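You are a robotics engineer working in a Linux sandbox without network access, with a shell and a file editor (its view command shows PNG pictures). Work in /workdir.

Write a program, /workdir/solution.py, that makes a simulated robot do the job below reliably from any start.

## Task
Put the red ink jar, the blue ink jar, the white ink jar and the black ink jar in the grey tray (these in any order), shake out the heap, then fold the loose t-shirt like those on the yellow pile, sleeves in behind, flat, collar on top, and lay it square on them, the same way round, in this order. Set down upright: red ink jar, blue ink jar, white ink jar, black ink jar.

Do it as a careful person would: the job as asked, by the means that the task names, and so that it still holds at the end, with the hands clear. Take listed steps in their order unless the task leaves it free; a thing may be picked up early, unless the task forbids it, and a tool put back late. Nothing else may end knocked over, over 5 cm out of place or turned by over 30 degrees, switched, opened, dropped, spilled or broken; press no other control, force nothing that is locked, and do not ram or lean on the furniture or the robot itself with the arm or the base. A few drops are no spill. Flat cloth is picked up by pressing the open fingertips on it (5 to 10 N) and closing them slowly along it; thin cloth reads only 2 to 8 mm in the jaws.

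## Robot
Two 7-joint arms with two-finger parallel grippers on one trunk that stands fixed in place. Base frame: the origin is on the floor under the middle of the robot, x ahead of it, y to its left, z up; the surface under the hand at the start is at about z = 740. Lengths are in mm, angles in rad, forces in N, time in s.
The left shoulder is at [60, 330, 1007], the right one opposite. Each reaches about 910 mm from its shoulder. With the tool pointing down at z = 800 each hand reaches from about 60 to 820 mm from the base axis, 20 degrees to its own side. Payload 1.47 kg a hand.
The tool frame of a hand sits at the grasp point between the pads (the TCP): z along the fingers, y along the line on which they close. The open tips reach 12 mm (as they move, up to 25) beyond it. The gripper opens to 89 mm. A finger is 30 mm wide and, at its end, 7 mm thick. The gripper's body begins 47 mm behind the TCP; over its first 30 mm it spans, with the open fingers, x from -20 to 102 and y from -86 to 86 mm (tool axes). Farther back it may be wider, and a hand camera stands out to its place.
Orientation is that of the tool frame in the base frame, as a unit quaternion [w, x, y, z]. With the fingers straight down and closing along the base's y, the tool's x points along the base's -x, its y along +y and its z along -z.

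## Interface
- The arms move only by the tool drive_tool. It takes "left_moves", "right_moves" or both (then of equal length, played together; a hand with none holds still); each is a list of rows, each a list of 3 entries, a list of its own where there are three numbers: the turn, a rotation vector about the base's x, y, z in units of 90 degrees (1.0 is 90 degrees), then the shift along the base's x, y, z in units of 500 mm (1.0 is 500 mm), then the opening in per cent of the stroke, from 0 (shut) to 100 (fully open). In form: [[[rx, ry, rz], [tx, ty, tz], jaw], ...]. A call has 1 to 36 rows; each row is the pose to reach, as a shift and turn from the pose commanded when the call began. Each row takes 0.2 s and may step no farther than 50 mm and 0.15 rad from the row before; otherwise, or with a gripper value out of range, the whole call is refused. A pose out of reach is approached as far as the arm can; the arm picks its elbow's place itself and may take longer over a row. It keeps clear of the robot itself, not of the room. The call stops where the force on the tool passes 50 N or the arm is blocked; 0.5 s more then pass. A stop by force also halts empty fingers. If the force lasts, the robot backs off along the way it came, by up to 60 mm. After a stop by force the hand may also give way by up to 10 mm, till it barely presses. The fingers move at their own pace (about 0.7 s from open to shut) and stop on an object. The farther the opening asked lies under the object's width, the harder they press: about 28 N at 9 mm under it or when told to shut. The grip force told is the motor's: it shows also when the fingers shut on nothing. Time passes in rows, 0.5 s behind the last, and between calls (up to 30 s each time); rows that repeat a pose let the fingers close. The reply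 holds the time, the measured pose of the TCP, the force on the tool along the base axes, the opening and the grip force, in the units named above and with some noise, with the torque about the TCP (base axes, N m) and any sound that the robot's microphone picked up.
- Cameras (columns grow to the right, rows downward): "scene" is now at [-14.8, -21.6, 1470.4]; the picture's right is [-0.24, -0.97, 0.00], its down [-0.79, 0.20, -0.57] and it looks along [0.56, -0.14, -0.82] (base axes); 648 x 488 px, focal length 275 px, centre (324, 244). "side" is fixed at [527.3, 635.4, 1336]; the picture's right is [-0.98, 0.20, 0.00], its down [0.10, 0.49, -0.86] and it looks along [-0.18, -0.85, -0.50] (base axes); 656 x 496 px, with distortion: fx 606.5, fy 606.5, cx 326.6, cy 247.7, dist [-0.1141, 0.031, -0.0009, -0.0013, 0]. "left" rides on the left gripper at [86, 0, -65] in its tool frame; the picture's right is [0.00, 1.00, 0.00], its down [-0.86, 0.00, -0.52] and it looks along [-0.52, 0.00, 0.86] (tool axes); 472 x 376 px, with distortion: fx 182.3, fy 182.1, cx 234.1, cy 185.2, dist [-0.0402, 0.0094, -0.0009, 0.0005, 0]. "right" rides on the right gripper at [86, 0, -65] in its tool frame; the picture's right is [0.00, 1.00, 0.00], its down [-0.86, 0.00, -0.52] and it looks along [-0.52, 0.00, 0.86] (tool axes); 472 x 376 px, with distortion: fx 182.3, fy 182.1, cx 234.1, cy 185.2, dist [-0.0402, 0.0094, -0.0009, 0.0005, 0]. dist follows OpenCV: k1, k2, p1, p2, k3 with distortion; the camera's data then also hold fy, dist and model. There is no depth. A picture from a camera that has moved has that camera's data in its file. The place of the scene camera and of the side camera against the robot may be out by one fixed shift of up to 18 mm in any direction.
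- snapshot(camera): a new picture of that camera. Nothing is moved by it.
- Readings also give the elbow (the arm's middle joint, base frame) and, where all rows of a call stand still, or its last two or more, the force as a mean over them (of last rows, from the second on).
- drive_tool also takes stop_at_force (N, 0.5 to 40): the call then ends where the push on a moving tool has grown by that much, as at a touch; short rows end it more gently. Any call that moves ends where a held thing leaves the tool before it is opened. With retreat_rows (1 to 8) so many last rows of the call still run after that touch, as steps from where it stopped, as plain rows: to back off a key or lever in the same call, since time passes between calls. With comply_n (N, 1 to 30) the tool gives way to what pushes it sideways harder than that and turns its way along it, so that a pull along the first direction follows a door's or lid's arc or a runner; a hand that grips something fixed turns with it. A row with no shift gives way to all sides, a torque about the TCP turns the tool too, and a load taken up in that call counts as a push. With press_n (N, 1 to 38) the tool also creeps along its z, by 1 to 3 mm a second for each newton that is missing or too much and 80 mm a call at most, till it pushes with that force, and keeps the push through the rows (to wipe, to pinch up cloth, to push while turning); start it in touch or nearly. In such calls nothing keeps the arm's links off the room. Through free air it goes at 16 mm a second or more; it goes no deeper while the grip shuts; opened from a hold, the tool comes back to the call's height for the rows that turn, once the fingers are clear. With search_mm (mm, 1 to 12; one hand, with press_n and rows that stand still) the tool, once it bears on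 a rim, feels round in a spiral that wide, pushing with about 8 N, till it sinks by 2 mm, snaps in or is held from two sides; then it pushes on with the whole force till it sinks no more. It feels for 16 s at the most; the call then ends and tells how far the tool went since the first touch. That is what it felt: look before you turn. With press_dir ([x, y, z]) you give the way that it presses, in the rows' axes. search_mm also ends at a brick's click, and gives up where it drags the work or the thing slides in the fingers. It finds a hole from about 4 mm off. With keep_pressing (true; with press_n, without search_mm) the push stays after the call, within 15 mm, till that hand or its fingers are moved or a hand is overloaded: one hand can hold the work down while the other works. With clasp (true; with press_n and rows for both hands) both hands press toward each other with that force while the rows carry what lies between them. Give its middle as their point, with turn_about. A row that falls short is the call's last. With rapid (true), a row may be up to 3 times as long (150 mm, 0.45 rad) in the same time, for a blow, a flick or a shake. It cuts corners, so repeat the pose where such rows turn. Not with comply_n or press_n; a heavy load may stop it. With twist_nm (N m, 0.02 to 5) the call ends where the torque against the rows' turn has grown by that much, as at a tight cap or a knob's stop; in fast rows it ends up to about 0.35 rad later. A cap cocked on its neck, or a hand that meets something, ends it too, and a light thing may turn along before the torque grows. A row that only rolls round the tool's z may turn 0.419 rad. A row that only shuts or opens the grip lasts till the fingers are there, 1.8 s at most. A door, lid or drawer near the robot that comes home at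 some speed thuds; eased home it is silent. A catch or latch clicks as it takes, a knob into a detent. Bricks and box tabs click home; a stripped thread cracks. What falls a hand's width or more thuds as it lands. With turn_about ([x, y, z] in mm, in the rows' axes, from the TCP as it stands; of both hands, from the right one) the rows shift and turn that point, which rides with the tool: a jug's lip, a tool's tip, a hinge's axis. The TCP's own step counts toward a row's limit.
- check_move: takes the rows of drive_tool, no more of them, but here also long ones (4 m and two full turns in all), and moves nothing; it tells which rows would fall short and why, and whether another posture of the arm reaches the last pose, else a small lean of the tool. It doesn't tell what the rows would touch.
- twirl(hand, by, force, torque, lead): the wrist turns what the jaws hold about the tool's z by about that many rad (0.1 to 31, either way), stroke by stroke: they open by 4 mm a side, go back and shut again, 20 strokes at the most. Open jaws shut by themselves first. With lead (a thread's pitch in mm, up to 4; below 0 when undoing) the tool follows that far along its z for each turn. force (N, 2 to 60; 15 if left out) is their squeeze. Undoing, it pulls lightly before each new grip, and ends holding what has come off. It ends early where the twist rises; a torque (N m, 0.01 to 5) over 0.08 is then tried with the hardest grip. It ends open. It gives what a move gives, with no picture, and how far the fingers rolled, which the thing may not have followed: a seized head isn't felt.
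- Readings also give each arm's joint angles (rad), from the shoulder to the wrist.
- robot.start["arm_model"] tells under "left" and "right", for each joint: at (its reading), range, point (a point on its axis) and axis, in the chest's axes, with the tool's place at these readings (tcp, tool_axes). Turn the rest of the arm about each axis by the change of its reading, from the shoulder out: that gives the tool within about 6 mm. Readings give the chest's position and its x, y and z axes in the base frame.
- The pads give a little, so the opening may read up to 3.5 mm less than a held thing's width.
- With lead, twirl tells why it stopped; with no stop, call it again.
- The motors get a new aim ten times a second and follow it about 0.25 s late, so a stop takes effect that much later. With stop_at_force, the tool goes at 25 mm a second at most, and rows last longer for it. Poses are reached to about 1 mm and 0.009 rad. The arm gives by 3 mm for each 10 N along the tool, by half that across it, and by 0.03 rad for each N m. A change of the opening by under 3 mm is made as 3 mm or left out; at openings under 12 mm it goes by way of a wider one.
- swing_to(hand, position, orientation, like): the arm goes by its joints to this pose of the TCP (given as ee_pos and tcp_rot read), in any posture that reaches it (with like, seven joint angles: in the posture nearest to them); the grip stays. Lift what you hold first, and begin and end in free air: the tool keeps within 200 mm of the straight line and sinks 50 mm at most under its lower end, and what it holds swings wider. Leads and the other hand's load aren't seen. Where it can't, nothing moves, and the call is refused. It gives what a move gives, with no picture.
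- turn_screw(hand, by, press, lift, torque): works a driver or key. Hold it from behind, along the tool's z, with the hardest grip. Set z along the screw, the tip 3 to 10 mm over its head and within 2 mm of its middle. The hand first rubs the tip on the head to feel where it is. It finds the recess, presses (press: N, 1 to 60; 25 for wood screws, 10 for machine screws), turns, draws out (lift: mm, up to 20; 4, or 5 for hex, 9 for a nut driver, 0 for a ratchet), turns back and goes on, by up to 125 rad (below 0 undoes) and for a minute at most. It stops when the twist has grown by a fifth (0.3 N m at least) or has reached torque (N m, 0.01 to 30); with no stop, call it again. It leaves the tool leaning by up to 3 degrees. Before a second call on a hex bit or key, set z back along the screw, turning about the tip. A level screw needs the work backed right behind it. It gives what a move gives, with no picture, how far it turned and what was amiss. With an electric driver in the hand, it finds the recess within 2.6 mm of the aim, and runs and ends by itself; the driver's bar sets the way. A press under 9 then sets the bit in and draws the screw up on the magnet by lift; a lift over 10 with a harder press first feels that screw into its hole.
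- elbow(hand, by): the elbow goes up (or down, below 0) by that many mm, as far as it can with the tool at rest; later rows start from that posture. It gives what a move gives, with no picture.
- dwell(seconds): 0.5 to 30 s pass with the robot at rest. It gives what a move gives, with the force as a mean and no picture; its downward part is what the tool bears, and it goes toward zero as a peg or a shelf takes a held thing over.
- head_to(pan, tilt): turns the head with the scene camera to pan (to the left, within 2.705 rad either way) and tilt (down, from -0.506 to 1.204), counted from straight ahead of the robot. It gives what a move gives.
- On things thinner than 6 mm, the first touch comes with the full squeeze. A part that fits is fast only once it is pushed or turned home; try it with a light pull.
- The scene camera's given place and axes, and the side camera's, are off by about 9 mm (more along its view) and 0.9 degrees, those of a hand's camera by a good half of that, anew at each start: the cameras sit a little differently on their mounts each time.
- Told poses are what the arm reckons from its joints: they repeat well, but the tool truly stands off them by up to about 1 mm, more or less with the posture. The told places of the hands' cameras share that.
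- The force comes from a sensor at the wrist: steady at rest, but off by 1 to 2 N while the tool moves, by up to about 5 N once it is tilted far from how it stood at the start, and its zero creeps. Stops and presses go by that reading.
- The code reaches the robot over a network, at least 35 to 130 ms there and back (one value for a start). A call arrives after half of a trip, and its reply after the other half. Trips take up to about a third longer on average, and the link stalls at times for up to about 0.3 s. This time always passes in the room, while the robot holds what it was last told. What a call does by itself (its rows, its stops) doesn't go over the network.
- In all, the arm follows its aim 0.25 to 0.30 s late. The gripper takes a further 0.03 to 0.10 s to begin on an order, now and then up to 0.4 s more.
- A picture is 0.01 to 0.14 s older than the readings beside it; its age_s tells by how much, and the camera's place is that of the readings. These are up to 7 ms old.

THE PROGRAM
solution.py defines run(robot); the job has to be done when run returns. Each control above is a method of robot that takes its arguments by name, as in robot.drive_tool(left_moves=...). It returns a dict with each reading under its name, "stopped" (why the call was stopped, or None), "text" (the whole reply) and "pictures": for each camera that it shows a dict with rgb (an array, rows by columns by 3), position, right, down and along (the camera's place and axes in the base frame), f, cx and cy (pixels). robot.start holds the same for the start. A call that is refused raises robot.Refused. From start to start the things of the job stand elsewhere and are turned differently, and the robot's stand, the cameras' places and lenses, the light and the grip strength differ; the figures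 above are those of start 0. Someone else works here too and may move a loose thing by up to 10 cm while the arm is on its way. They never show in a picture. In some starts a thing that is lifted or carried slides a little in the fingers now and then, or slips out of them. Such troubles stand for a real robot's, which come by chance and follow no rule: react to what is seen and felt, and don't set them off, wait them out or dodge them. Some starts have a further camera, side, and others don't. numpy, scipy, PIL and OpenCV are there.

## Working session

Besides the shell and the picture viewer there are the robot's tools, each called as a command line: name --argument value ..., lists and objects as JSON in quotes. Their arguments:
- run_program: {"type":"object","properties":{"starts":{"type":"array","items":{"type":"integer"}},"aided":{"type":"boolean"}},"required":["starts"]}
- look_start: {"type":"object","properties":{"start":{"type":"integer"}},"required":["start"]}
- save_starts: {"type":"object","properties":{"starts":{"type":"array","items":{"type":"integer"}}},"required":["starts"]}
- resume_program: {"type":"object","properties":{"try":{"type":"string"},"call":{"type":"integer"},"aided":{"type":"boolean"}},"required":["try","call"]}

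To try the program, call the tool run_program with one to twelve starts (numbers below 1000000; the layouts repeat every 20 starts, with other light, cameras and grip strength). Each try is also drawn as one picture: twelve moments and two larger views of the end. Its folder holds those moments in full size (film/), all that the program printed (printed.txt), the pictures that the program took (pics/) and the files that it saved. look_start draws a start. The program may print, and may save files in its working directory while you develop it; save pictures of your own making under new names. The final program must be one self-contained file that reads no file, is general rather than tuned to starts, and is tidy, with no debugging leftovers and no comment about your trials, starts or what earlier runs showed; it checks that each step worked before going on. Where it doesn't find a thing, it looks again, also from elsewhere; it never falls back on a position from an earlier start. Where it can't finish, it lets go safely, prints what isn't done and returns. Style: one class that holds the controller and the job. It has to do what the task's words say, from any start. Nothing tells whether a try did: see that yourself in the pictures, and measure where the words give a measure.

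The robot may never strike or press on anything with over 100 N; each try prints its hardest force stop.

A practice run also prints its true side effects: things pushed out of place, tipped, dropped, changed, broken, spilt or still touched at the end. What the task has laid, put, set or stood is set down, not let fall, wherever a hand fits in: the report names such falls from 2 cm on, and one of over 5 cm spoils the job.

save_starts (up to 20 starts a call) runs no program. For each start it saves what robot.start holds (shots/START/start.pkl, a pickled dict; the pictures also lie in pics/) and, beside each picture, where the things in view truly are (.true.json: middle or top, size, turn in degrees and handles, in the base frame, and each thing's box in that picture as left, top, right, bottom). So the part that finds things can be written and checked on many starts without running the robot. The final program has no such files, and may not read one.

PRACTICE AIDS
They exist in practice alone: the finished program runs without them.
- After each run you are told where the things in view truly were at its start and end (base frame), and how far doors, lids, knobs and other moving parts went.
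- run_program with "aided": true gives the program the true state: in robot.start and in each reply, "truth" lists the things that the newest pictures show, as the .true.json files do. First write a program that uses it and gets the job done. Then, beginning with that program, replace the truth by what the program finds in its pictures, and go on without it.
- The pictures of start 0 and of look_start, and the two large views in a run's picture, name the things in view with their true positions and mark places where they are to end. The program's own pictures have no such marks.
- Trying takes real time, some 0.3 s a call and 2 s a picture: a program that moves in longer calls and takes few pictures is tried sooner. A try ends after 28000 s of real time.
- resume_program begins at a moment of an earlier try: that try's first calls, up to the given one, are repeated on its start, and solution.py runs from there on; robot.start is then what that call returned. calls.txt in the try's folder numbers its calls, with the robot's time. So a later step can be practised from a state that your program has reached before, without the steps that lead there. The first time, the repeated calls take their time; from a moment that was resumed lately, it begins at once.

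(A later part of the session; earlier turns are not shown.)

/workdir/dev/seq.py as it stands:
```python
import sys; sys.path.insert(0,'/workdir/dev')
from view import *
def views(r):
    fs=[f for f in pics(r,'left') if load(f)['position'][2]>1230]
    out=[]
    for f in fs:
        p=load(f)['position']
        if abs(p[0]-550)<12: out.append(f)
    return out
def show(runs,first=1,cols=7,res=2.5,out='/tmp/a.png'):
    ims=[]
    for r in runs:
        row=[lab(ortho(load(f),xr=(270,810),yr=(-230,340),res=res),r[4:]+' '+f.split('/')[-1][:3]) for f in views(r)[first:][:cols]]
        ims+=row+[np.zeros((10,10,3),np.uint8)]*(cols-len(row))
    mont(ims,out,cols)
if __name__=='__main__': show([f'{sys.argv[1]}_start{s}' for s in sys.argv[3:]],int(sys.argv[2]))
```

```bash
cd /workdir && cat src/c_jars.py src/d_pile.py; cat dev/res.py dev/rv.py dev/pk.py dev/tab.py; cat dev/build.sh
```

```text
    # ---------------------------------------------------------------------- jars

    def find_lids(self, picture, centre, half):
        """The places of the jars' lids in a picture, by colour: discs that stand out on nearly all sides."""
        rgb, valid, xy = self.top_view(picture, self.table["right"] + LID_HEIGHT - 1, centre, half)
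        masks = self.colour_masks(rgb)
        logs = np.log(rgb + 0.12)
        contrasts = {"red": logs[..., 0] - logs[..., 1], "blue": logs[..., 2] - logs[..., 0],
                     "white": logs.min(-1), "black": -logs.max(-1)}
        cells = np.stack(np.meshgrid(*[np.arange(-22, 23) * PIXEL] * 2))
        depth = JAR_RADIUS - np.hypot(*cells)
        sectors = []
        for sector in range(8):
            edge = ((self.bearing(cells) - 45 * sector) % 360 < 45) * depth * np.exp(-depth ** 2 / 24)
            sectors.append(np.where(edge > 0, edge / edge[edge > 0].sum(), -edge / edge[edge < 0].sum()))
        core = self.disc(JAR_RADIUS - 5).astype(np.float32)
        lids = {}
        for colour in JAR_COLOURS:
            sides = np.sort([cv2.filter2D(contrasts[colour], -1, kernel) for kernel in sectors], 0)
            filled = cv2.filter2D((masks[colour] & valid).astype(np.float32), -1, core / core.sum(),
                                  borderType=cv2.BORDER_CONSTANT) > 0.85
            score = sides[1:5].mean(0) * filled
            if score.max() > 0.33:
                peak = score > 0.9 * score.max()
                peak &= np.linalg.norm(xy - xy.reshape(-1, 2)[score.argmax()], axis=-1) < 8
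                lids[colour] = xy[peak].mean(0)
        return lids

    def lid_marks(self, picture, centre):
        lids = self.find_lids(picture, centre, 150)
        return [lids["red"], lids["blue"]] if "red" in lids and "blue" in lids else None

    def find_tray(self, picture, centre, half):
        """The middle and the turn of the tray: a square rim that is darker than what lies round it."""
        rgb, valid, xy = self.top_view(picture, self.table["right"] + TRAY_RIM, centre, half)
        light = np.clip(rgb.max(-1), 0.5, 0.85)
        cells = np.stack(np.meshgrid(*[np.arange(-76, 77) * PIXEL] * 2), -1)
        seen = cv2.erode(valid.astype(np.uint8), self.disc(TRAY_HALF + 10), borderValue=0) > 0

        def match(angle):
            sides = []
            for quarter in range(4):
                outward = self.heading(angle + 90 * quarter)
                depth = cells @ outward - TRAY_HALF
                kernel = (np.abs(cells @ self.left_of(outward)) < TRAY_HALF - 12) * depth * np.exp(-depth ** 2 / 18)
                sides.append(cv2.filter2D(light, -1, (2 * kernel / np.abs(kernel).sum()).astype(np.float32)))
            score = (np.min(sides, 0) + np.mean(sides, 0)) * (seen & (np.min(sides, 0) > 0.04)) / 2
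            best = np.unravel_index(score.argmax(), score.shape)
            return score[best], angle, best

        rough = max(map(match, range(-45, 45, 6)))[1]
        score, angle, best = max(map(match, (rough - 2, rough, rough + 2)))
        if score < 0.09:
            return None
        corners = [xy[best] + 2 ** 0.5 * self.heading(angle + 45 + 90 * quarter) * TRAY_HALF for quarter in range(4)]
        return {"centre": xy[best], "angle": angle, "corners": np.array(corners)}

    def survey_jars(self, around, wanted):
        """Look down on the tray and the jars, from further places while the tray or a wanted jar is not seen.
        A black lid does not stand out from the tray's floor, so it counts only outside the tray."""
        lids, tray = {}, None
        for offset in ((0, 0), (-80, 50), (80, 30), (-20, 170), (150, 200), (0, 400)):
            spot = around + offset
            picture = self.look_from("right", self.viewpoint("right", spot + [45, 0], 360, lean=(14, 0)))
            lids = {**self.find_lids(picture, spot, 260), **lids}
            tray = tray or self.find_tray(picture, spot, 260)
            if tray and "black" in lids and cv2.pointPolygonTest(np.float32(tray["corners"]), lids["black"].tolist(), False) > 0:
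                del lids["black"]
            if tray and all(colour in lids for colour in wanted):
                break
        return lids, tray

    def grasp_yaw(self, neighbours):
        """The yaw at which the open fingers keep farthest from neighbours, given as offsets from the jar."""
        def room(yaw):
            across, closing = self.heading(yaw), self.heading(yaw + 90)
            gaps = [np.hypot(max(abs(offset @ across) - 15, 0), max(abs(offset @ closing) - 48, 0)) - JAR_RADIUS
                    for offset in neighbours]
            return min(gaps + [22]) - 0.01 * abs(yaw - 180)
        return max(range(120, 251, 5), key=room)

    def holds_jar(self):
        return abs(self.opening("right") - 2 * JAR_RADIUS) < 5

    def take_jar(self, colour, xy, yaw):
        """Look at a jar from right above it and grip it by its lid; returns its place, or None."""
        hand = "right"
        for height in (135, 230):
            picture = self.look_from(hand, self.viewpoint(hand, xy, LID_HEIGHT + height, yaw))
            seen = self.find_lids(picture, xy, 70).get(colour)
            if seen is not None:
                break
        if seen is None or np.linalg.norm(seen - xy) > 20:
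            return None
        over, near, down = (self.tips_at(hand, seen, height, yaw, jaw=68)
                            for height in (LID_HEIGHT + 35, LID_HEIGHT + 10, TRAY_RIM + 4))
        if self.move({hand: [over, near]}) and self.move({hand: [down]}, 5, stop_at_force=5):
            self.move({hand: [self.shifted(hand, jaw=0)]})
            if self.holds_jar():
                return seen
            self.move({hand: [self.shifted(hand, jaw=68)]})
        return None

    def carry_jar(self, xy, slot, others):
        """Carry the jar low to a slot of the tray, or back if it is held up, and set it down by touch;
        True if it got there."""
        hand, way = "right", slot - xy
        in_the_way = any(np.linalg.norm(xy + way * np.clip((place - xy) @ way / (way @ way), 0, 1) - place) < 50
                         for place in others)
        lift = LID_HEIGHT + 2 if in_the_way else TRAY_RIM - 1
        lowest = self.aim[hand][2] - 14
        start, up, over, end = (self.shifted(hand, *way * part, dz) for part, dz in ((0, 14), (0, lift), (1, lift), (1, 14)))
        carried = self.move({hand: [up, over, end]}, 35)
        if not carried and self.holds_jar():
            self.move({hand: [self.shifted(hand, dz=up[2] - self.aim[hand][2]), up, start]}, 35)
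        if self.holds_jar():
            self.move({hand: [self.shifted(hand, dz=lowest - self.aim[hand][2])]}, 3, stop_at_force=3)
        carried = carried and self.holds_jar()
        self.move({hand: [self.shifted(hand, jaw=58)]})
        return carried

    def jar_stands_at(self, xy):
        """Whether the fingers feel the lid of an upright jar in the tray at a place."""
        top = self.touch("right", xy, LID_HEIGHT - 10)
        return top is not None and abs(top - self.table["right"] - LID_HEIGHT - 4) < 4

    def put_jars_in_tray(self):
        """Stand each jar in a corner of the tray, the nearest jar first and the farthest corners first."""
        around, placed, calibrated = np.array([490.0, -250.0]), {}, False
        tries = dict.fromkeys(JAR_COLOURS, 0)
        for _ in range(14):
            lids, tray = self.survey_jars(around, [colour for colour in JAR_COLOURS if colour not in placed])
            if tray is None:
                return False
            around = (tray["centre"] + np.mean([tray["centre"], *lids.values()], 0)) / 2
            if not calibrated and not placed and "red" in lids and "blue" in lids:
                centre = (lids["red"] + lids["blue"]) / 2
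                calibrated = self.calibrate("right", centre, self.table["right"] + LID_HEIGHT - 1,
                                            lambda picture: self.lid_marks(picture, centre))
                self.tray_side = np.array([xy + [0, 2 * JAR_RADIUS] for xy in lids.values()])
                continue
            places = {**{colour: tray["centre"] + offset for colour, offset in placed.items()}, **lids}
            slots = tray["centre"] + (tray["corners"] - tray["centre"]) * SLOT_OFFSET / TRAY_HALF
            placed = {colour: xy - tray["centre"] for colour, xy in places.items()
                      if np.linalg.norm(slots - xy, axis=1).min() < 14}
            waiting = [colour for colour in places if colour not in placed]
            if not waiting:
                self.tray_side = np.vstack([self.tray_side, tray["corners"]])
                return len(placed) == len(JAR_COLOURS)
            colour = min(waiting, key=lambda name: (tries[name] // 2, np.linalg.norm(places[name] - tray["centre"])))
            tries[colour] += 1
            xy = places.pop(colour)
            free = [slot for slot in slots if all(np.linalg.norm(slot - place) > 50 for place in places.values())]
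            if not free:
                return False
            onward = self.unit(tray["centre"] - np.mean([lids[name] for name in waiting], 0) + 1e-3)
            last_row = max(slot @ onward for slot in free) - SLOT_OFFSET
            slot = min((slot for slot in free if slot @ onward > last_row), key=lambda slot: np.linalg.norm(slot - xy))
            xy = self.take_jar(colour, xy, self.grasp_yaw([place - end for place in places.values() for end in (xy, slot)]))
            if xy is not None and self.carry_jar(xy, slot, places.values()) and self.jar_stands_at(slot):
                placed[colour] = slot - tray["centre"]
        return False

    # ---------------------------------------------------------------------- pile

    @staticmethod
    def shows_print(piece):
        return min(len(piece["red"]), len(piece["blue"])) * PIXEL ** 2 > 30

    def find_pile(self):
        """The rough place of the pile: the piece of cloth that shows the most of a print."""
        for spot in ((520, 330), (520, 120), (680, 400), (420, 500)):
            picture = self.look_from("left", self.viewpoint("left", np.add(spot, [60, 0]), 420, lean=(10, 0)))
            pieces = [piece for piece in self.cloth_pieces(picture, self.table["left"] + 35, spot, 400)
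                      if self.shows_print(piece) and not piece["cut"]]
            if pieces:
                return max(pieces, key=lambda piece: len(piece["print"]))["centre"]
        return None

    def find_sails(self, picture, centre, z):
        pieces = [piece for piece in self.cloth_pieces(picture, z, centre, 170) if self.shows_print(piece)]
        return [pieces[0][colour].mean(0) for colour in ("red", "blue")] if pieces else None

    def rectangle(self, piece, ahead):
        """The rectangle of a folded shirt whose collar lies roughly toward `ahead`."""
        outline, centre = piece["outline"], piece["centre"]
        stations, right, left = self.profile(outline, centre, ahead, self.left_of(ahead), -75, 65)
        across, near, _ = self.profile(outline, centre, self.left_of(ahead), ahead, -60, 60)
        slope = np.mean([self.fit_line(stations, right)[0], self.fit_line(stations, left)[0],
                         -self.fit_line(across, near)[0]])
        ahead = self.unit(ahead + slope * self.left_of(ahead))
        aside = self.left_of(ahead)
        _, right, left = np.median(self.profile(outline, centre, ahead, aside, -75, 65), 1)
        _, near, far = self.profile(outline, centre, aside, ahead, -70, 70)
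        near, far = np.median(near), np.percentile(far, 85)
        return {"centre": centre + aside * (left + right) / 2 + ahead * (near + far) / 2, "ahead": ahead,
                "width": left - right, "length": far - near}

    def folded_shirt(self, centre, z):
        """Look straight down on a folded shirt that shows its print, and measure it."""
        for offset in ((25, 0), (-20, 40), (70, -40)):
            picture = self.look_from("left", self.viewpoint("left", centre + offset, 330, lean=(12, 0)))
            pieces = [piece for piece in self.cloth_pieces(picture, z, centre, 250)
                      if self.shows_print(piece) and not piece["cut"]]
            if pieces:
                piece = min(pieces, key=lambda piece: np.linalg.norm(piece["centre"] - centre))
                ahead = self.heading(self.bearing(piece["red"].mean(0) - piece["blue"].mean(0)) - 90)
                return dict(piece, **self.rectangle(piece, self.rectangle(piece, ahead)["ahead"]))
        return None

    def measure_pile(self):
        """Feel the pile's height, correct the left camera on its print, and measure it."""
        for _ in range(3):
            centre = self.find_pile()
            if centre is None:
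                return False
            top = self.touch("left", centre, 45)
            if top and self.calibrate("left", centre, top, lambda picture: self.find_sails(picture, centre, top)):
                self.pile = self.folded_shirt(centre, top - 8)
            if self.pile:
                self.pile["top"] = top
                return True
        return False

    def find_lane(self):
        """The free strip of table between the tray and the pile, as the y of its edges and of its middle line."""
        self.lane_edges = (self.tray_side[self.tray_side[:, 0] < 520, 1].max(), self.pile_footprint(0)[:, 1].min())
        self.lane = max(np.mean(self.lane_edges), 48)

    def pile_footprint(self, margin):
        ahead = self.pile["ahead"] * (self.pile["length"] / 2 + margin)
        aside = self.left_of(self.pile["ahead"]) * (self.pile["width"] / 2 + margin)
        return self.pile["centre"] + np.array([ahead + aside, ahead - aside, -ahead - aside, aside - ahead])

"""write(run, what, **P): params for a resumed try"""
import re,ast,sys,pickle,os,numpy as np
def write(run,what='fold',**P):
    t=open(f'/workdir/runs/{run}/log.txt').read().replace('np.float64','')
    arr=lambda s:[float(x) for x in s.split()]
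    m=re.search(r"\] RESTORED (\{.*\})",t)
    if m: R=ast.literal_eval(m.group(1))
    else:
        R=dict(table=ast.literal_eval(re.search(r"table True (\{.*?\})",t).group(1)),
           mount=dict(right=arr(re.search(r"jars True \[(.*?)\]",t).group(1)),left=arr(re.search(r"pile True \[(.*?)\]",t).group(1))),
           pile=ast.literal_eval(re.findall(r"\] pile .*?(\{'area.*?\})",t)[-1]),lane=float(re.findall(r'\] lane (\S+)',t)[0]),
           edges=ast.literal_eval(re.findall(r'\] lane \S+ (.*)',t)[0]))
    A=pickle.load(open('/workdir/shots/0/start.pkl','rb'))['arm_model']
    A={h:{k:np.asarray(v).tolist() for k,v in d.items() if not isinstance(v,str)} for h,d in A.items() if h in('left','right')}
    open('/workdir/dev/params.py','w').write(f"\nPARAMS = {{}}\nRESUME = {R!r}\nWHAT = {what!r}\nRP = {P!r}\nARM = {A!r}\n")
    os.system('sh /workdir/dev/build.sh')
"""compact view of resumed tries"""
import sys; sys.path.insert(0,'/workdir/dev')
from seq import *
import re,ast,tab
def rv(runs,res=1.1):
    ims=[]; cols=0; rows=[]
    for r in runs:
        r=glob.glob(f'/workdir/runs/{r}_start*')[0].split('/')[-1] if '_' not in r else r
        t=open(f'/workdir/runs/{r}/log.txt').read(); lane=float(re.findall(r'\] lane (\S+)',t)[0]); row=[]
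        for f in views(r)[1:]:
            row.append(lab(ortho(load(f),z=750,xr=(310,820),yr=(lane-235*(not row)-125*bool(row),lane+235*(not row)+125*bool(row)),res=res,grid=False),r[:3]+' '+f.split('/')[-1][:3]))
        if '] laid' in t:
            p=ast.literal_eval(re.findall(r"\] pile .*?(\{'area.*?\})",t)[-1]); c=p['centre']; im=ortho(load(pics(r,'left')[-1]),z=805,xr=(c[0]-140,c[0]+140),yr=(c[1]-150,c[1]+150),res=res,grid=False)
            a=np.array(p['ahead']); b=np.array([-a[1],a[0]]); P=[np.array(c)+a*i*p['length']/2+b*j*p['width']/2 for i,j in((1,1),(1,-1),(-1,-1),(-1,1))]
            cv2.polylines(im,[np.int32([[(c[1]+150-y)/res,(c[0]+140-x)/res] for x,y in P])],True,(255,0,0),1)
            sv=cv2.resize(cv2.imread(pics(r,'right')[-1])[60:170,140:310],(im.shape[1],int(im.shape[1]*110/170)),interpolation=cv2.INTER_CUBIC)
            row.append(np.vstack([im,sv]))
        h=max(i.shape[0] for i in row); rows.append(np.hstack([np.pad(i,((0,h-i.shape[0]),(0,4),(0,0))) for i in row]))
        tab.tab(r[:3],[r.split('start')[1]]); print('   ',re.findall(r'\] P (\{.*)',t)[-1:],re.findall(r'  strip (.*)',t.replace('.0',''))[-1:],re.findall(r' w(\d+)\]',t)[-1],'s')
    mont(rows,'/tmp/a.png',1 if rows[0].shape[1]>900 else 2)
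if __name__=='__main__': rv(sys.argv[1:])
import sys; sys.path.insert(0,'/workdir/dev')
from seq import *
import re,ast
def rows(run,S,out='/tmp/a.png',res=1.25):
    ims=[]
    for s in S:
        r=f'{run}_start{s}'; v=views(r); t=open(f'/workdir/runs/{r}/log.txt').read()
        lane=float(re.findall(r'\] lane (\S+)',t)[0]); p=ast.literal_eval(re.findall(r"\] pile .*?(\{'area.*?\})",t)[-1])
        ims.append(lab(ortho(load(v[-2]),z=748,xr=(310,590),yr=(lane-125,lane+125),res=res,grid=False),str(s)))
        ims.append(ortho(load(v[-1]),z=760,xr=(550,830),yr=(lane-125,lane+125),res=res,grid=False))
        c=p['centre']; q=load(pics(r,'left')[-1]); im=ortho(q,z=797,xr=(c[0]-140,c[0]+140),yr=(c[1]-140,c[1]+140),res=res,grid=False)
        a=np.array(p['ahead']); b=np.array([-a[1],a[0]]); P=[np.array(c)+a*i*p['length']/2+b*j*p['width']/2 for i,j in((1,1),(1,-1),(-1,-1),(-1,1))]
        cv2.polylines(im,[np.int32([[(c[1]+140-y)/res,(c[0]+140-x)/res] for x,y in P])],True,(255,0,0),1); ims.append(im)
    mont(ims,out,9)
if __name__=='__main__': rows(sys.argv[1],sys.argv[2:] or sorted(int(f.split('start')[1]) for f in glob.glob(f'/workdir/runs/{sys.argv[1]}_start*')))
import sys,re,ast,glob,numpy as np
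def tab(run,S):
  for s in S:
    t=open(f'/workdir/runs/{run}_start{s}/log.txt').read()
    out=[]
    for key in ('flat','side -1','side 1','half','laid'):
        m=re.findall(r'\] '+key+r" .*?(\{'centre': \[[^\]]*\], 'corners.*?\})",t)
        if m: d=ast.literal_eval(m[-1]); b=780 if key=='laid' else 740; out.append(f"{key[-4:]} {d['centre'][2]-b:.0f}/{d['top_z']-b:.0f}")
    line=f"{s:3} "+' '.join(out)
    m=re.findall(r"\] laid .*?(\{'centre': \[[^\]]*\], 'corners.*?\})",t)
    if m:
        d=ast.literal_eval(m[-1]); p=ast.literal_eval(re.findall(r"\] pile .*?(\{'area.*?\})",t)[-1]); a=np.array(p['ahead']); R=np.array([a,[-a[1],a[0]]])
        c=(np.array(d['corners'])[:,:2]-p['centre'])@R.T; n=(np.array(d['neck'][:2])-p['centre'])@R.T
        line+=f" | along {c[:,0].min():.0f}..{c[:,0].max():.0f} across {c[:,1].min():.0f}..{c[:,1].max():.0f} neck {n.round().tolist()} pile {p['width']:.0f}x{p['length']:.0f}"
    print(line,[x.replace(' ','/') for x in re.findall(r'misfit (.*)',t)])
if __name__=='__main__': tab(sys.argv[1],sys.argv[2:] or sorted(int(f.split('start')[1]) for f in glob.glob(f'/workdir/runs/{sys.argv[1]}_start*')))
cd /workdir; cat src/[a-f]_*.py dev/x.py dev/params.py dev/hook.py > solution.py; python -m py_compile solution.py
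```

```bash
cd /workdir && python dev/rv.py 014 && cp /tmp/a.png /tmp/b.png && python dev/pk.py 013 && python dev/tab.py 013
```

```text
22  flat 5/27 e -1 7/37 de 1 9/34 []
    ["{'seam': (178, 322), 'strip': 1, 'sflip': 0}"] ['[-85, -87, -89, -90, -84, -87, -88] [93, 87, 82, 78, 71, 67, 61]'] 226 s
 20 flat 4/23 e -1 6/30 de 1 9/41 half 16/48 laid 18/45 | along -96..115 across -93..98 neck [118.0, -12.0] pile 177x211 ['9/177/214/0.81/-34/-8/-46/1', '7/188/218/1.11/-35/-5/-46/1']
 22 flat 5/27 e -1 6/32 de 1 9/38 half 14/38 laid 15/38 | along -101..114 across -93..114 neck [121.0, -6.0] pile 175x209 ['3/172/222/1.22/-25/3/-45/0', '7/189/228/0.13/-29/-6/-45/0']
 23 flat 5/32 e -1 6/39 de 1 8/40 half 15/42 laid 17/39 | along -103..115 across -90..89 neck [118.0, 5.0] pile 177x212 ['6/173/226/1.01/-29/1/-46/1', '6/190/226/1.14/-34/2/-46/1']
 24 flat 4/30 e -1 6/30 de 1 8/35 half 16/53 laid 16/40 | along -115..96 across -109..79 neck [95.0, -30.0] pile 178x212 ['5/175/219/0.9/-30/-6/-45/1', '5/189/220/1.07/-32/-10/-45/1']
 25 flat 5/23 e -1 7/34 de 1 9/33 half 14/41 laid 16/40 | along -104..121 across -74..108 neck [126.0, 2.0] pile 177x210 ['5/176/228/0.98/-21/10/-46/1', '6/189/233/1.11/-25/4/-46/1']
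 27 flat 5/27 e -1 6/26 de 1 8/38 half 15/51 laid 15/36 | along -101..113 across -97..75 neck [112.0, -13.0] pile 176x211 ['6/168/217/1.04/-29/2/-45/0', '4/178/224/1.14/-33/0/-45/1']
 29 flat 4/24 e -1 6/24 de 1 8/34 half 14/38 laid 16/39 | along -99..109 across -94..106 neck [112.0, 3.0] pile 178x212 ['5/169/225/1.09/-27/2/-45/1', '8/190/219/1.12/-34/-5/-45/0']
 30 flat 5/34 e -1 6/30 de 1 8/36 half 14/39 laid 15/36 | along -102..119 across -85..103 neck [113.0, 5.0] pile 176x211 ['7/175/222/1.01/-23/3/-46/1', '4/189/222/1.15/-28/-1/-45/1']
 31 flat 4/29 e -1 6/28 de 1 8/36 half 13/37 laid 15/37 | along -100..116 across -98..93 neck [120.0, -3.0] pile 176x211 ['4/166/226/1.01/-23/1/-46/1', '8/189/221/1.14/-29/-2/-46/1']
 34 flat 6/31 e -1 7/35 de 1 10/41 half 16/50 laid 16/43 | along -100..124 across -98..90 neck [123.0, 10.0] pile 178x213 ['3/177/222/0.67/-27/-1/-46/1', '11/192/228/1.09/-28/4/-45/1']
 36 flat 4/26 e -1 6/36 de 1 8/43 half 13/39 laid 16/42 | along -106..123 across -85..89 neck [116.0, -5.0] pile 176x212 ['7/169/230/1.01/-17/3/-46/1', '7/181/229/1.11/-26/0/-46/1']
 38 flat 4/30 e -1 6/39 de 1 8/45 half 15/53 laid 15/39 | along -104..98 across -118..93 neck [114.0, -14.0] pile 176x211 ['4/171/222/0.94/-30/-8/-45/1', '7/195/216/1.15/-35/-9/-45/1']
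```

View /tmp/b.png

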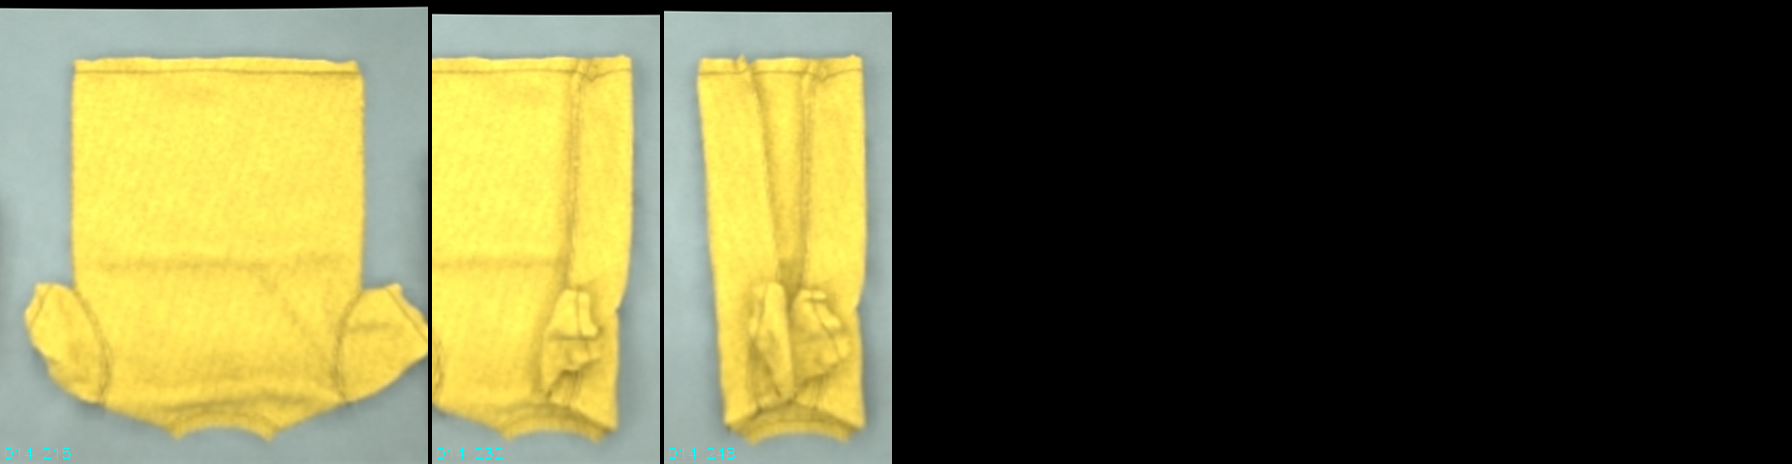

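View /tmp/a.png

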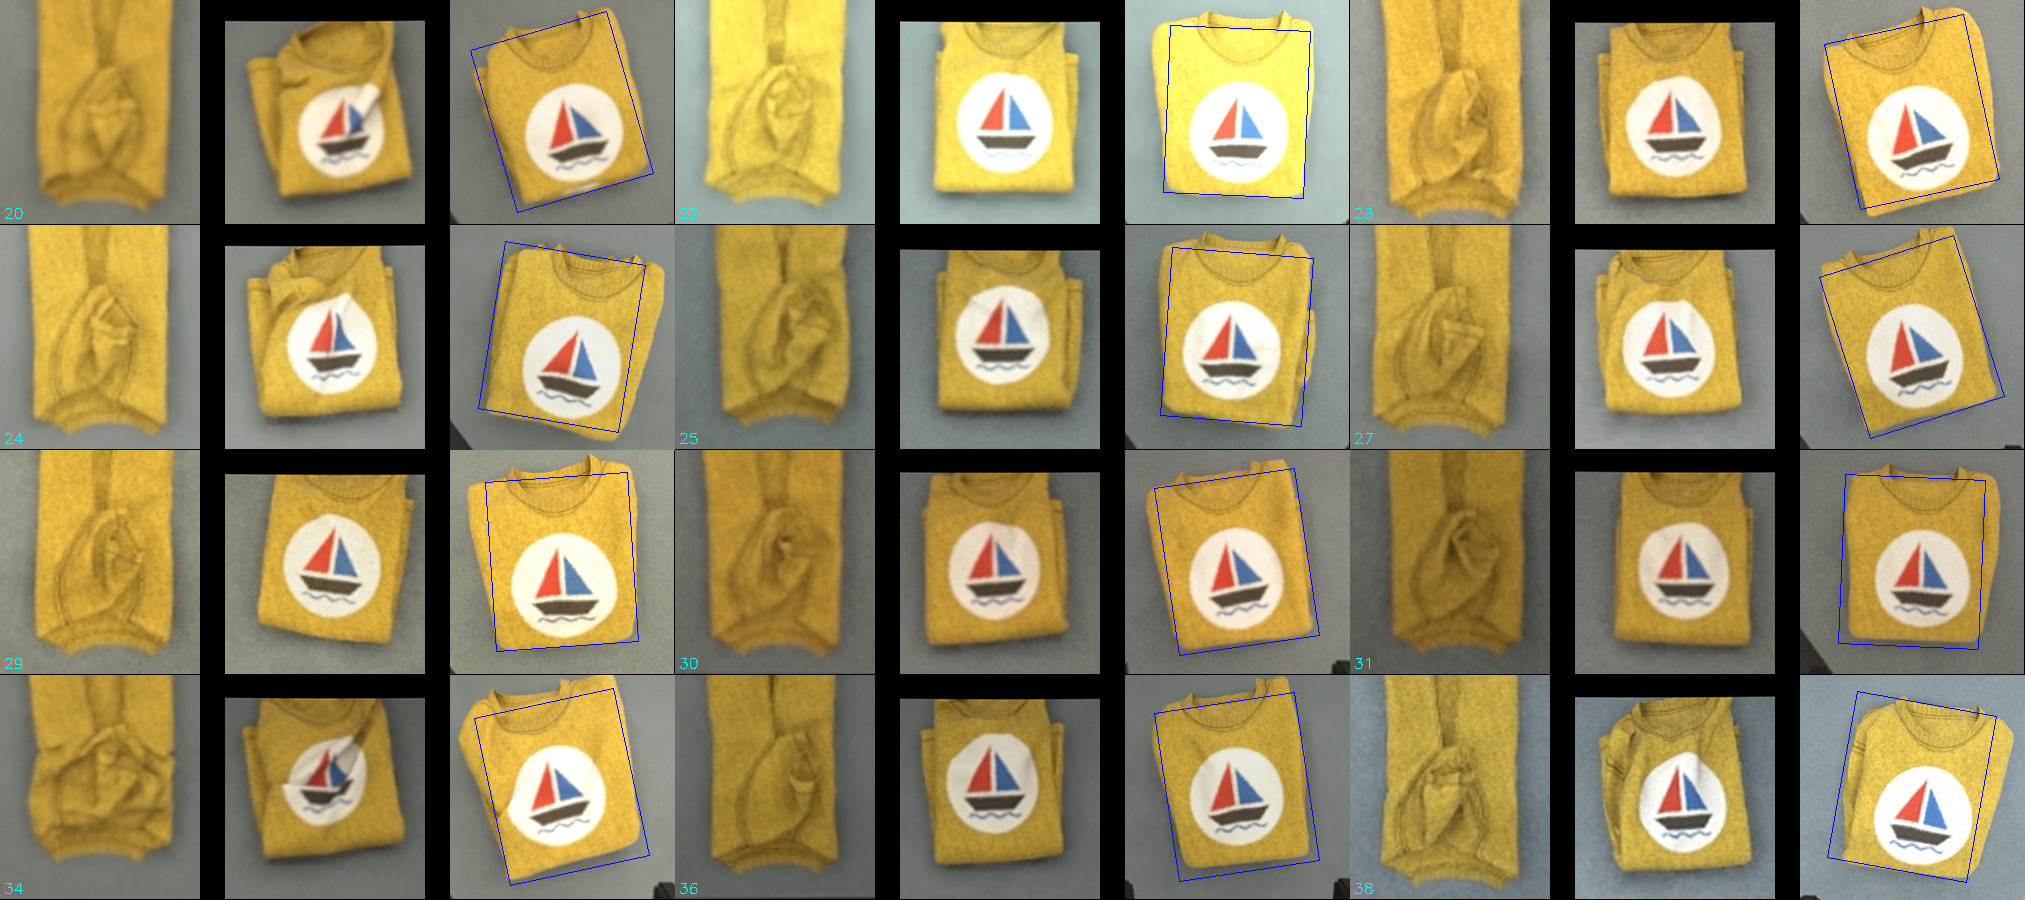

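```bash
cd /workdir && python dev/tab.py 012; python dev/pk.py 012; diff old/src012/f_fold.py src/f_fold.py | head -120
```

```text
  0 flat 4/26 e -1 6/33 de 1 8/38 half 15/38 laid 16/44 | along -103..115 across -85..87 neck [116.0, -6.0] pile 177x211 ['3/170/222', '5/177/221']
  1 flat 6/44 e -1 6/37 de 1 9/37 half 16/45 laid 18/45 | along -102..98 across -88..84 neck [108.0, -10.0] pile 178x212 ['5/178/212', '6/192/211']
  2 flat 5/30 e -1 6/33 de 1 8/38 []
  3 flat 5/34 e -1 6/34 de 1 6/34 []
  4 flat 5/31 e -1 6/27 de 1 8/41 half 15/39 laid 16/39 | along -111..110 across -79..83 neck [106.0, -17.0] pile 176x211 ['4/177/219', '3/177/224']
  5 flat 4/30 e -1 6/36 de 1 8/46 half 16/52 laid 18/44 | along -102..106 across -90..83 neck [106.0, -14.0] pile 175x210 ['5/178/212', '4/178/212']
  6 flat 5/32 e -1 6/32 de 1 8/50 half 16/47 laid 17/45 | along -101..103 across -87..89 neck [109.0, -15.0] pile 177x211 ['6/176/218', '10/174/222']
  8 flat 5/32 e -1 6/32 de 1 9/51 half 16/45 laid 17/41 | along -104..97 across -81..89 neck [111.0, 2.0] pile 177x212 ['3/175/217', '6/183/217']
  9 flat 5/36 e -1 5/36 []
 10  []
 13 flat 5/32 e -1 6/38 de 1 8/42 half 17/49 laid 17/43 | along -94..106 across -88..83 neck [103.0, -16.0] pile 178x212 ['5/166/209', '7/171/208']
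 16 flat 5/31 e -1 7/33 de 1 9/35 half 17/50 laid 18/42 | along -101..105 across -89..83 neck [115.0, -10.0] pile 177x212 ['4/184/209', '7/196/216']
31,32c31,33
<     def fold_side(self, shirt, frame, side):
<         """Fold one side in: the right hand takes the sleeve and makes room, then the left one takes the hem's corner."""
---
>     def fold_side(self, shirt, frame, side, deeper):
>         """Fold one side in: the right hand takes the sleeve and makes room, then the left one takes the hem's corner.
>         Both grasps lie deeper in by some mm; that of the sleeve also keeps off the tray's board and the pile."""
34,35c35,38
<         tip = reach[stations > 250].max()
<         sleeve = np.median(stations[(stations > 250) & (reach > tip - 6)])
---
>         room = side * (self.lane_edges[side > 0] - self.place(frame, 0, 320)[1]) - 32
>         tip = min(reach[stations > 250].max() - 3, room) - deeper
>         sleeve = np.median(stations[(stations > 250) & (reach > tip - 3)])
>         if self.P.get('seam'): tip, sleeve = self.P['seam']
37,40c40,43
<         self.log('  ends', round(tip), round(sleeve), np.median(reach[stations < 40]).round())
<         cuff, cuff_arc = self.side_fold("right", frame, side, tip - 3, sleeve, crease - self.P.get('scor', 7), self.P.get('sflip', 20) * (side > 0) * outward)
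<         corner, corner_arc = self.side_fold("left", frame, side, np.median(reach[stations < 40]), 18, crease + self.P.get('hcor', 4),
<                                             -22 * frame["along"])
---
>         self.log('  ends', round(tip), round(room), round(sleeve), np.median(reach[stations < 40]).round())
>         cuff, cuff_arc = self.side_fold("right", frame, side, tip, sleeve, crease - self.P.get('scor', 7), self.P.get('sflip', 20) * (side > 0) * outward)
>         corner, corner_arc = self.side_fold("left", frame, side, np.median(reach[stations < 40]) - deeper, 18 + deeper,
>                                             crease + self.P.get('hcor', 4), -22 * frame["along"])
42c45
<         if not self.pinch({"right": cuff}):
---
>         if not self.pinch({"right": cuff}, jaw=30):
48c51
<             self.let_go({"right": outward})
---
>             self.let_go({"right": outward}, 20, back=0)
72c75
<     def fold_in_half(self, shirt, frame):
---
>     def fold_in_half(self, shirt, frame, deeper):
74c77
<         outward = frame["along"]
---
>         outward, bite = frame["along"], self.P.get('hbite', 28) + deeper
76,82c79,80
<         grasps = {}
<         for hand in HANDS:
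<             across = SIDE[hand] * max(frame["half"] - 22, 64)
<             ends = self.profile(shirt["outline"], frame["origin"], frame["across"], frame["along"], across - 10, across + 10)
<             edge = self.place(frame, across, np.median(ends[2]))
<             grasps[hand] = self.edge_grasp(hand, edge, outward, 180 + 90 * SIDE[hand], bite=self.P.get('hbite', 24))
<         if not self.pinch(grasps, jaw=44, height=1):
---
>         grasps = self.top_grasps(shirt, frame, max(frame["half"] - 22, 64), bite, self.P.get('hl0', 7))
>         if not self.pinch(grasps, jaw=bite + 20, height=self.P.get('hh', 0)):
98c96
<         self.log('  misfit', round(beyond), round(packet['width']), round(packet['length']))
---
>         self.log('  misfit', round(beyond), round(packet['width']), round(packet['length']), round(len(packet['print']) / len(self.pile['print']), 2), *np.round([(p['print'].mean(0) - p['centre']) @ v for p in (packet, self.pile) for v in (p['ahead'], self.left_of(p['ahead']))]).astype(int))
100a99,107
>     def look_at_packet(self, ahead):
>         """The folded shirt in the lane if it is neat, with its print on top and its collar ahead; else None."""
>         shirt = self.look_at_shirt(15)
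>         if shirt is None or self.print_side(shirt, self.left_of(ahead)) <= 0:
>             return None
>         packet = dict(shirt, **self.rectangle(shirt, self.rectangle(shirt, ahead)["ahead"]))
>         self.log('half', self.brief(packet), self.tr())
>         return packet if self.misfit(packet) < self.P.get('neat', 1.3) else None
> 
104,105c111,112
<             for _ in range(3):
<                 folded = self.fold_side(shirt, frame, side)
---
>             for deeper in (0, 6, 12):
>                 folded = self.fold_side(shirt, frame, side, deeper)
115c122
<             if np.abs(reach - self.pile["width"] / 2).max() > self.P.get('tol', 40):
---
>             if np.abs(reach - self.pile["width"] / 2).max() > self.P.get('tol', 35):
117,119c124,128
<         for _ in range(3):
<             folded = self.fold_in_half(shirt, frame)
<             shirt = self.look_at_shirt(15 if folded else 5)
---
>         if self.P.get('strip'): return None
>         for deeper in (0, 8, 16):
>             if self.fold_in_half(shirt, frame, deeper):
>                 return self.look_at_packet(-frame["along"])
>             shirt = self.look_at_shirt(5)
121,125c130
<                 return None
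<             if folded:
<                 packet = dict(shirt, **self.rectangle(shirt, self.rectangle(shirt, -frame["along"])["ahead"]))
<                 self.log('half', self.brief(packet), self.tr())
<                 return packet if self.print_side(packet, [0, 1]) > 0 and self.misfit(packet) < self.P.get('neat', 3) else None
---
>                 break
131c136
<     def lay_on_pile(self, packet, base=0.0):
---
>     def lay_on_pile(self, packet):
139c144,145
<         if not self.take_edge(grasps, turn, jaw=bite + 22, height=base + 4, over=base + 80):
---
>         self.travel()
>         if not self.take_edge(grasps, turn, jaw=bite + 22, height=4, over=80):
144c150
<         stages = [self.holding(start + packet["ahead"] * hang * 0.4 * part * (base == 0), base + (high - base) * part, half, turn, 15 * part)
---
>         stages = [self.holding(start + packet["ahead"] * hang * 0.4 * part, high * part, half, turn, 15 * part)
159,160c165,166
<             bulge = P.get('bulge', 0.3) * part * (1 - part)
<             stages.append(self.holding(near + ahead * min(run, hang * (1 - part - bulge)), top + 4 + hang * (1 - part + bulge), half, turn,
---
>             ex, ez = np.multiply(P.get('ex', (0, 10)), np.sin(np.pi * part))
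>             stages.append(self.holding(near + ahead * min(run, hang * (1 - part) + ex), top + 4 + hang * (1 - part) + ez, half, turn,
164a171,186
> 
>     def lies_on_pile(self):
>         """Whether the shirt shows its print on the pile, the same way round, with the edges of both together."""
>         top = self.folded_shirt(self.pile["centre"], self.pile["top"] + 12)
>         self.log('laid', self.brief(top), self.tr(), self.tr('folded yellow t-shirt'))
>         return (top is not None and self.misfit(top) < 1 and top["ahead"] @ self.pile["ahead"] > np.cos(np.radians(10))
```

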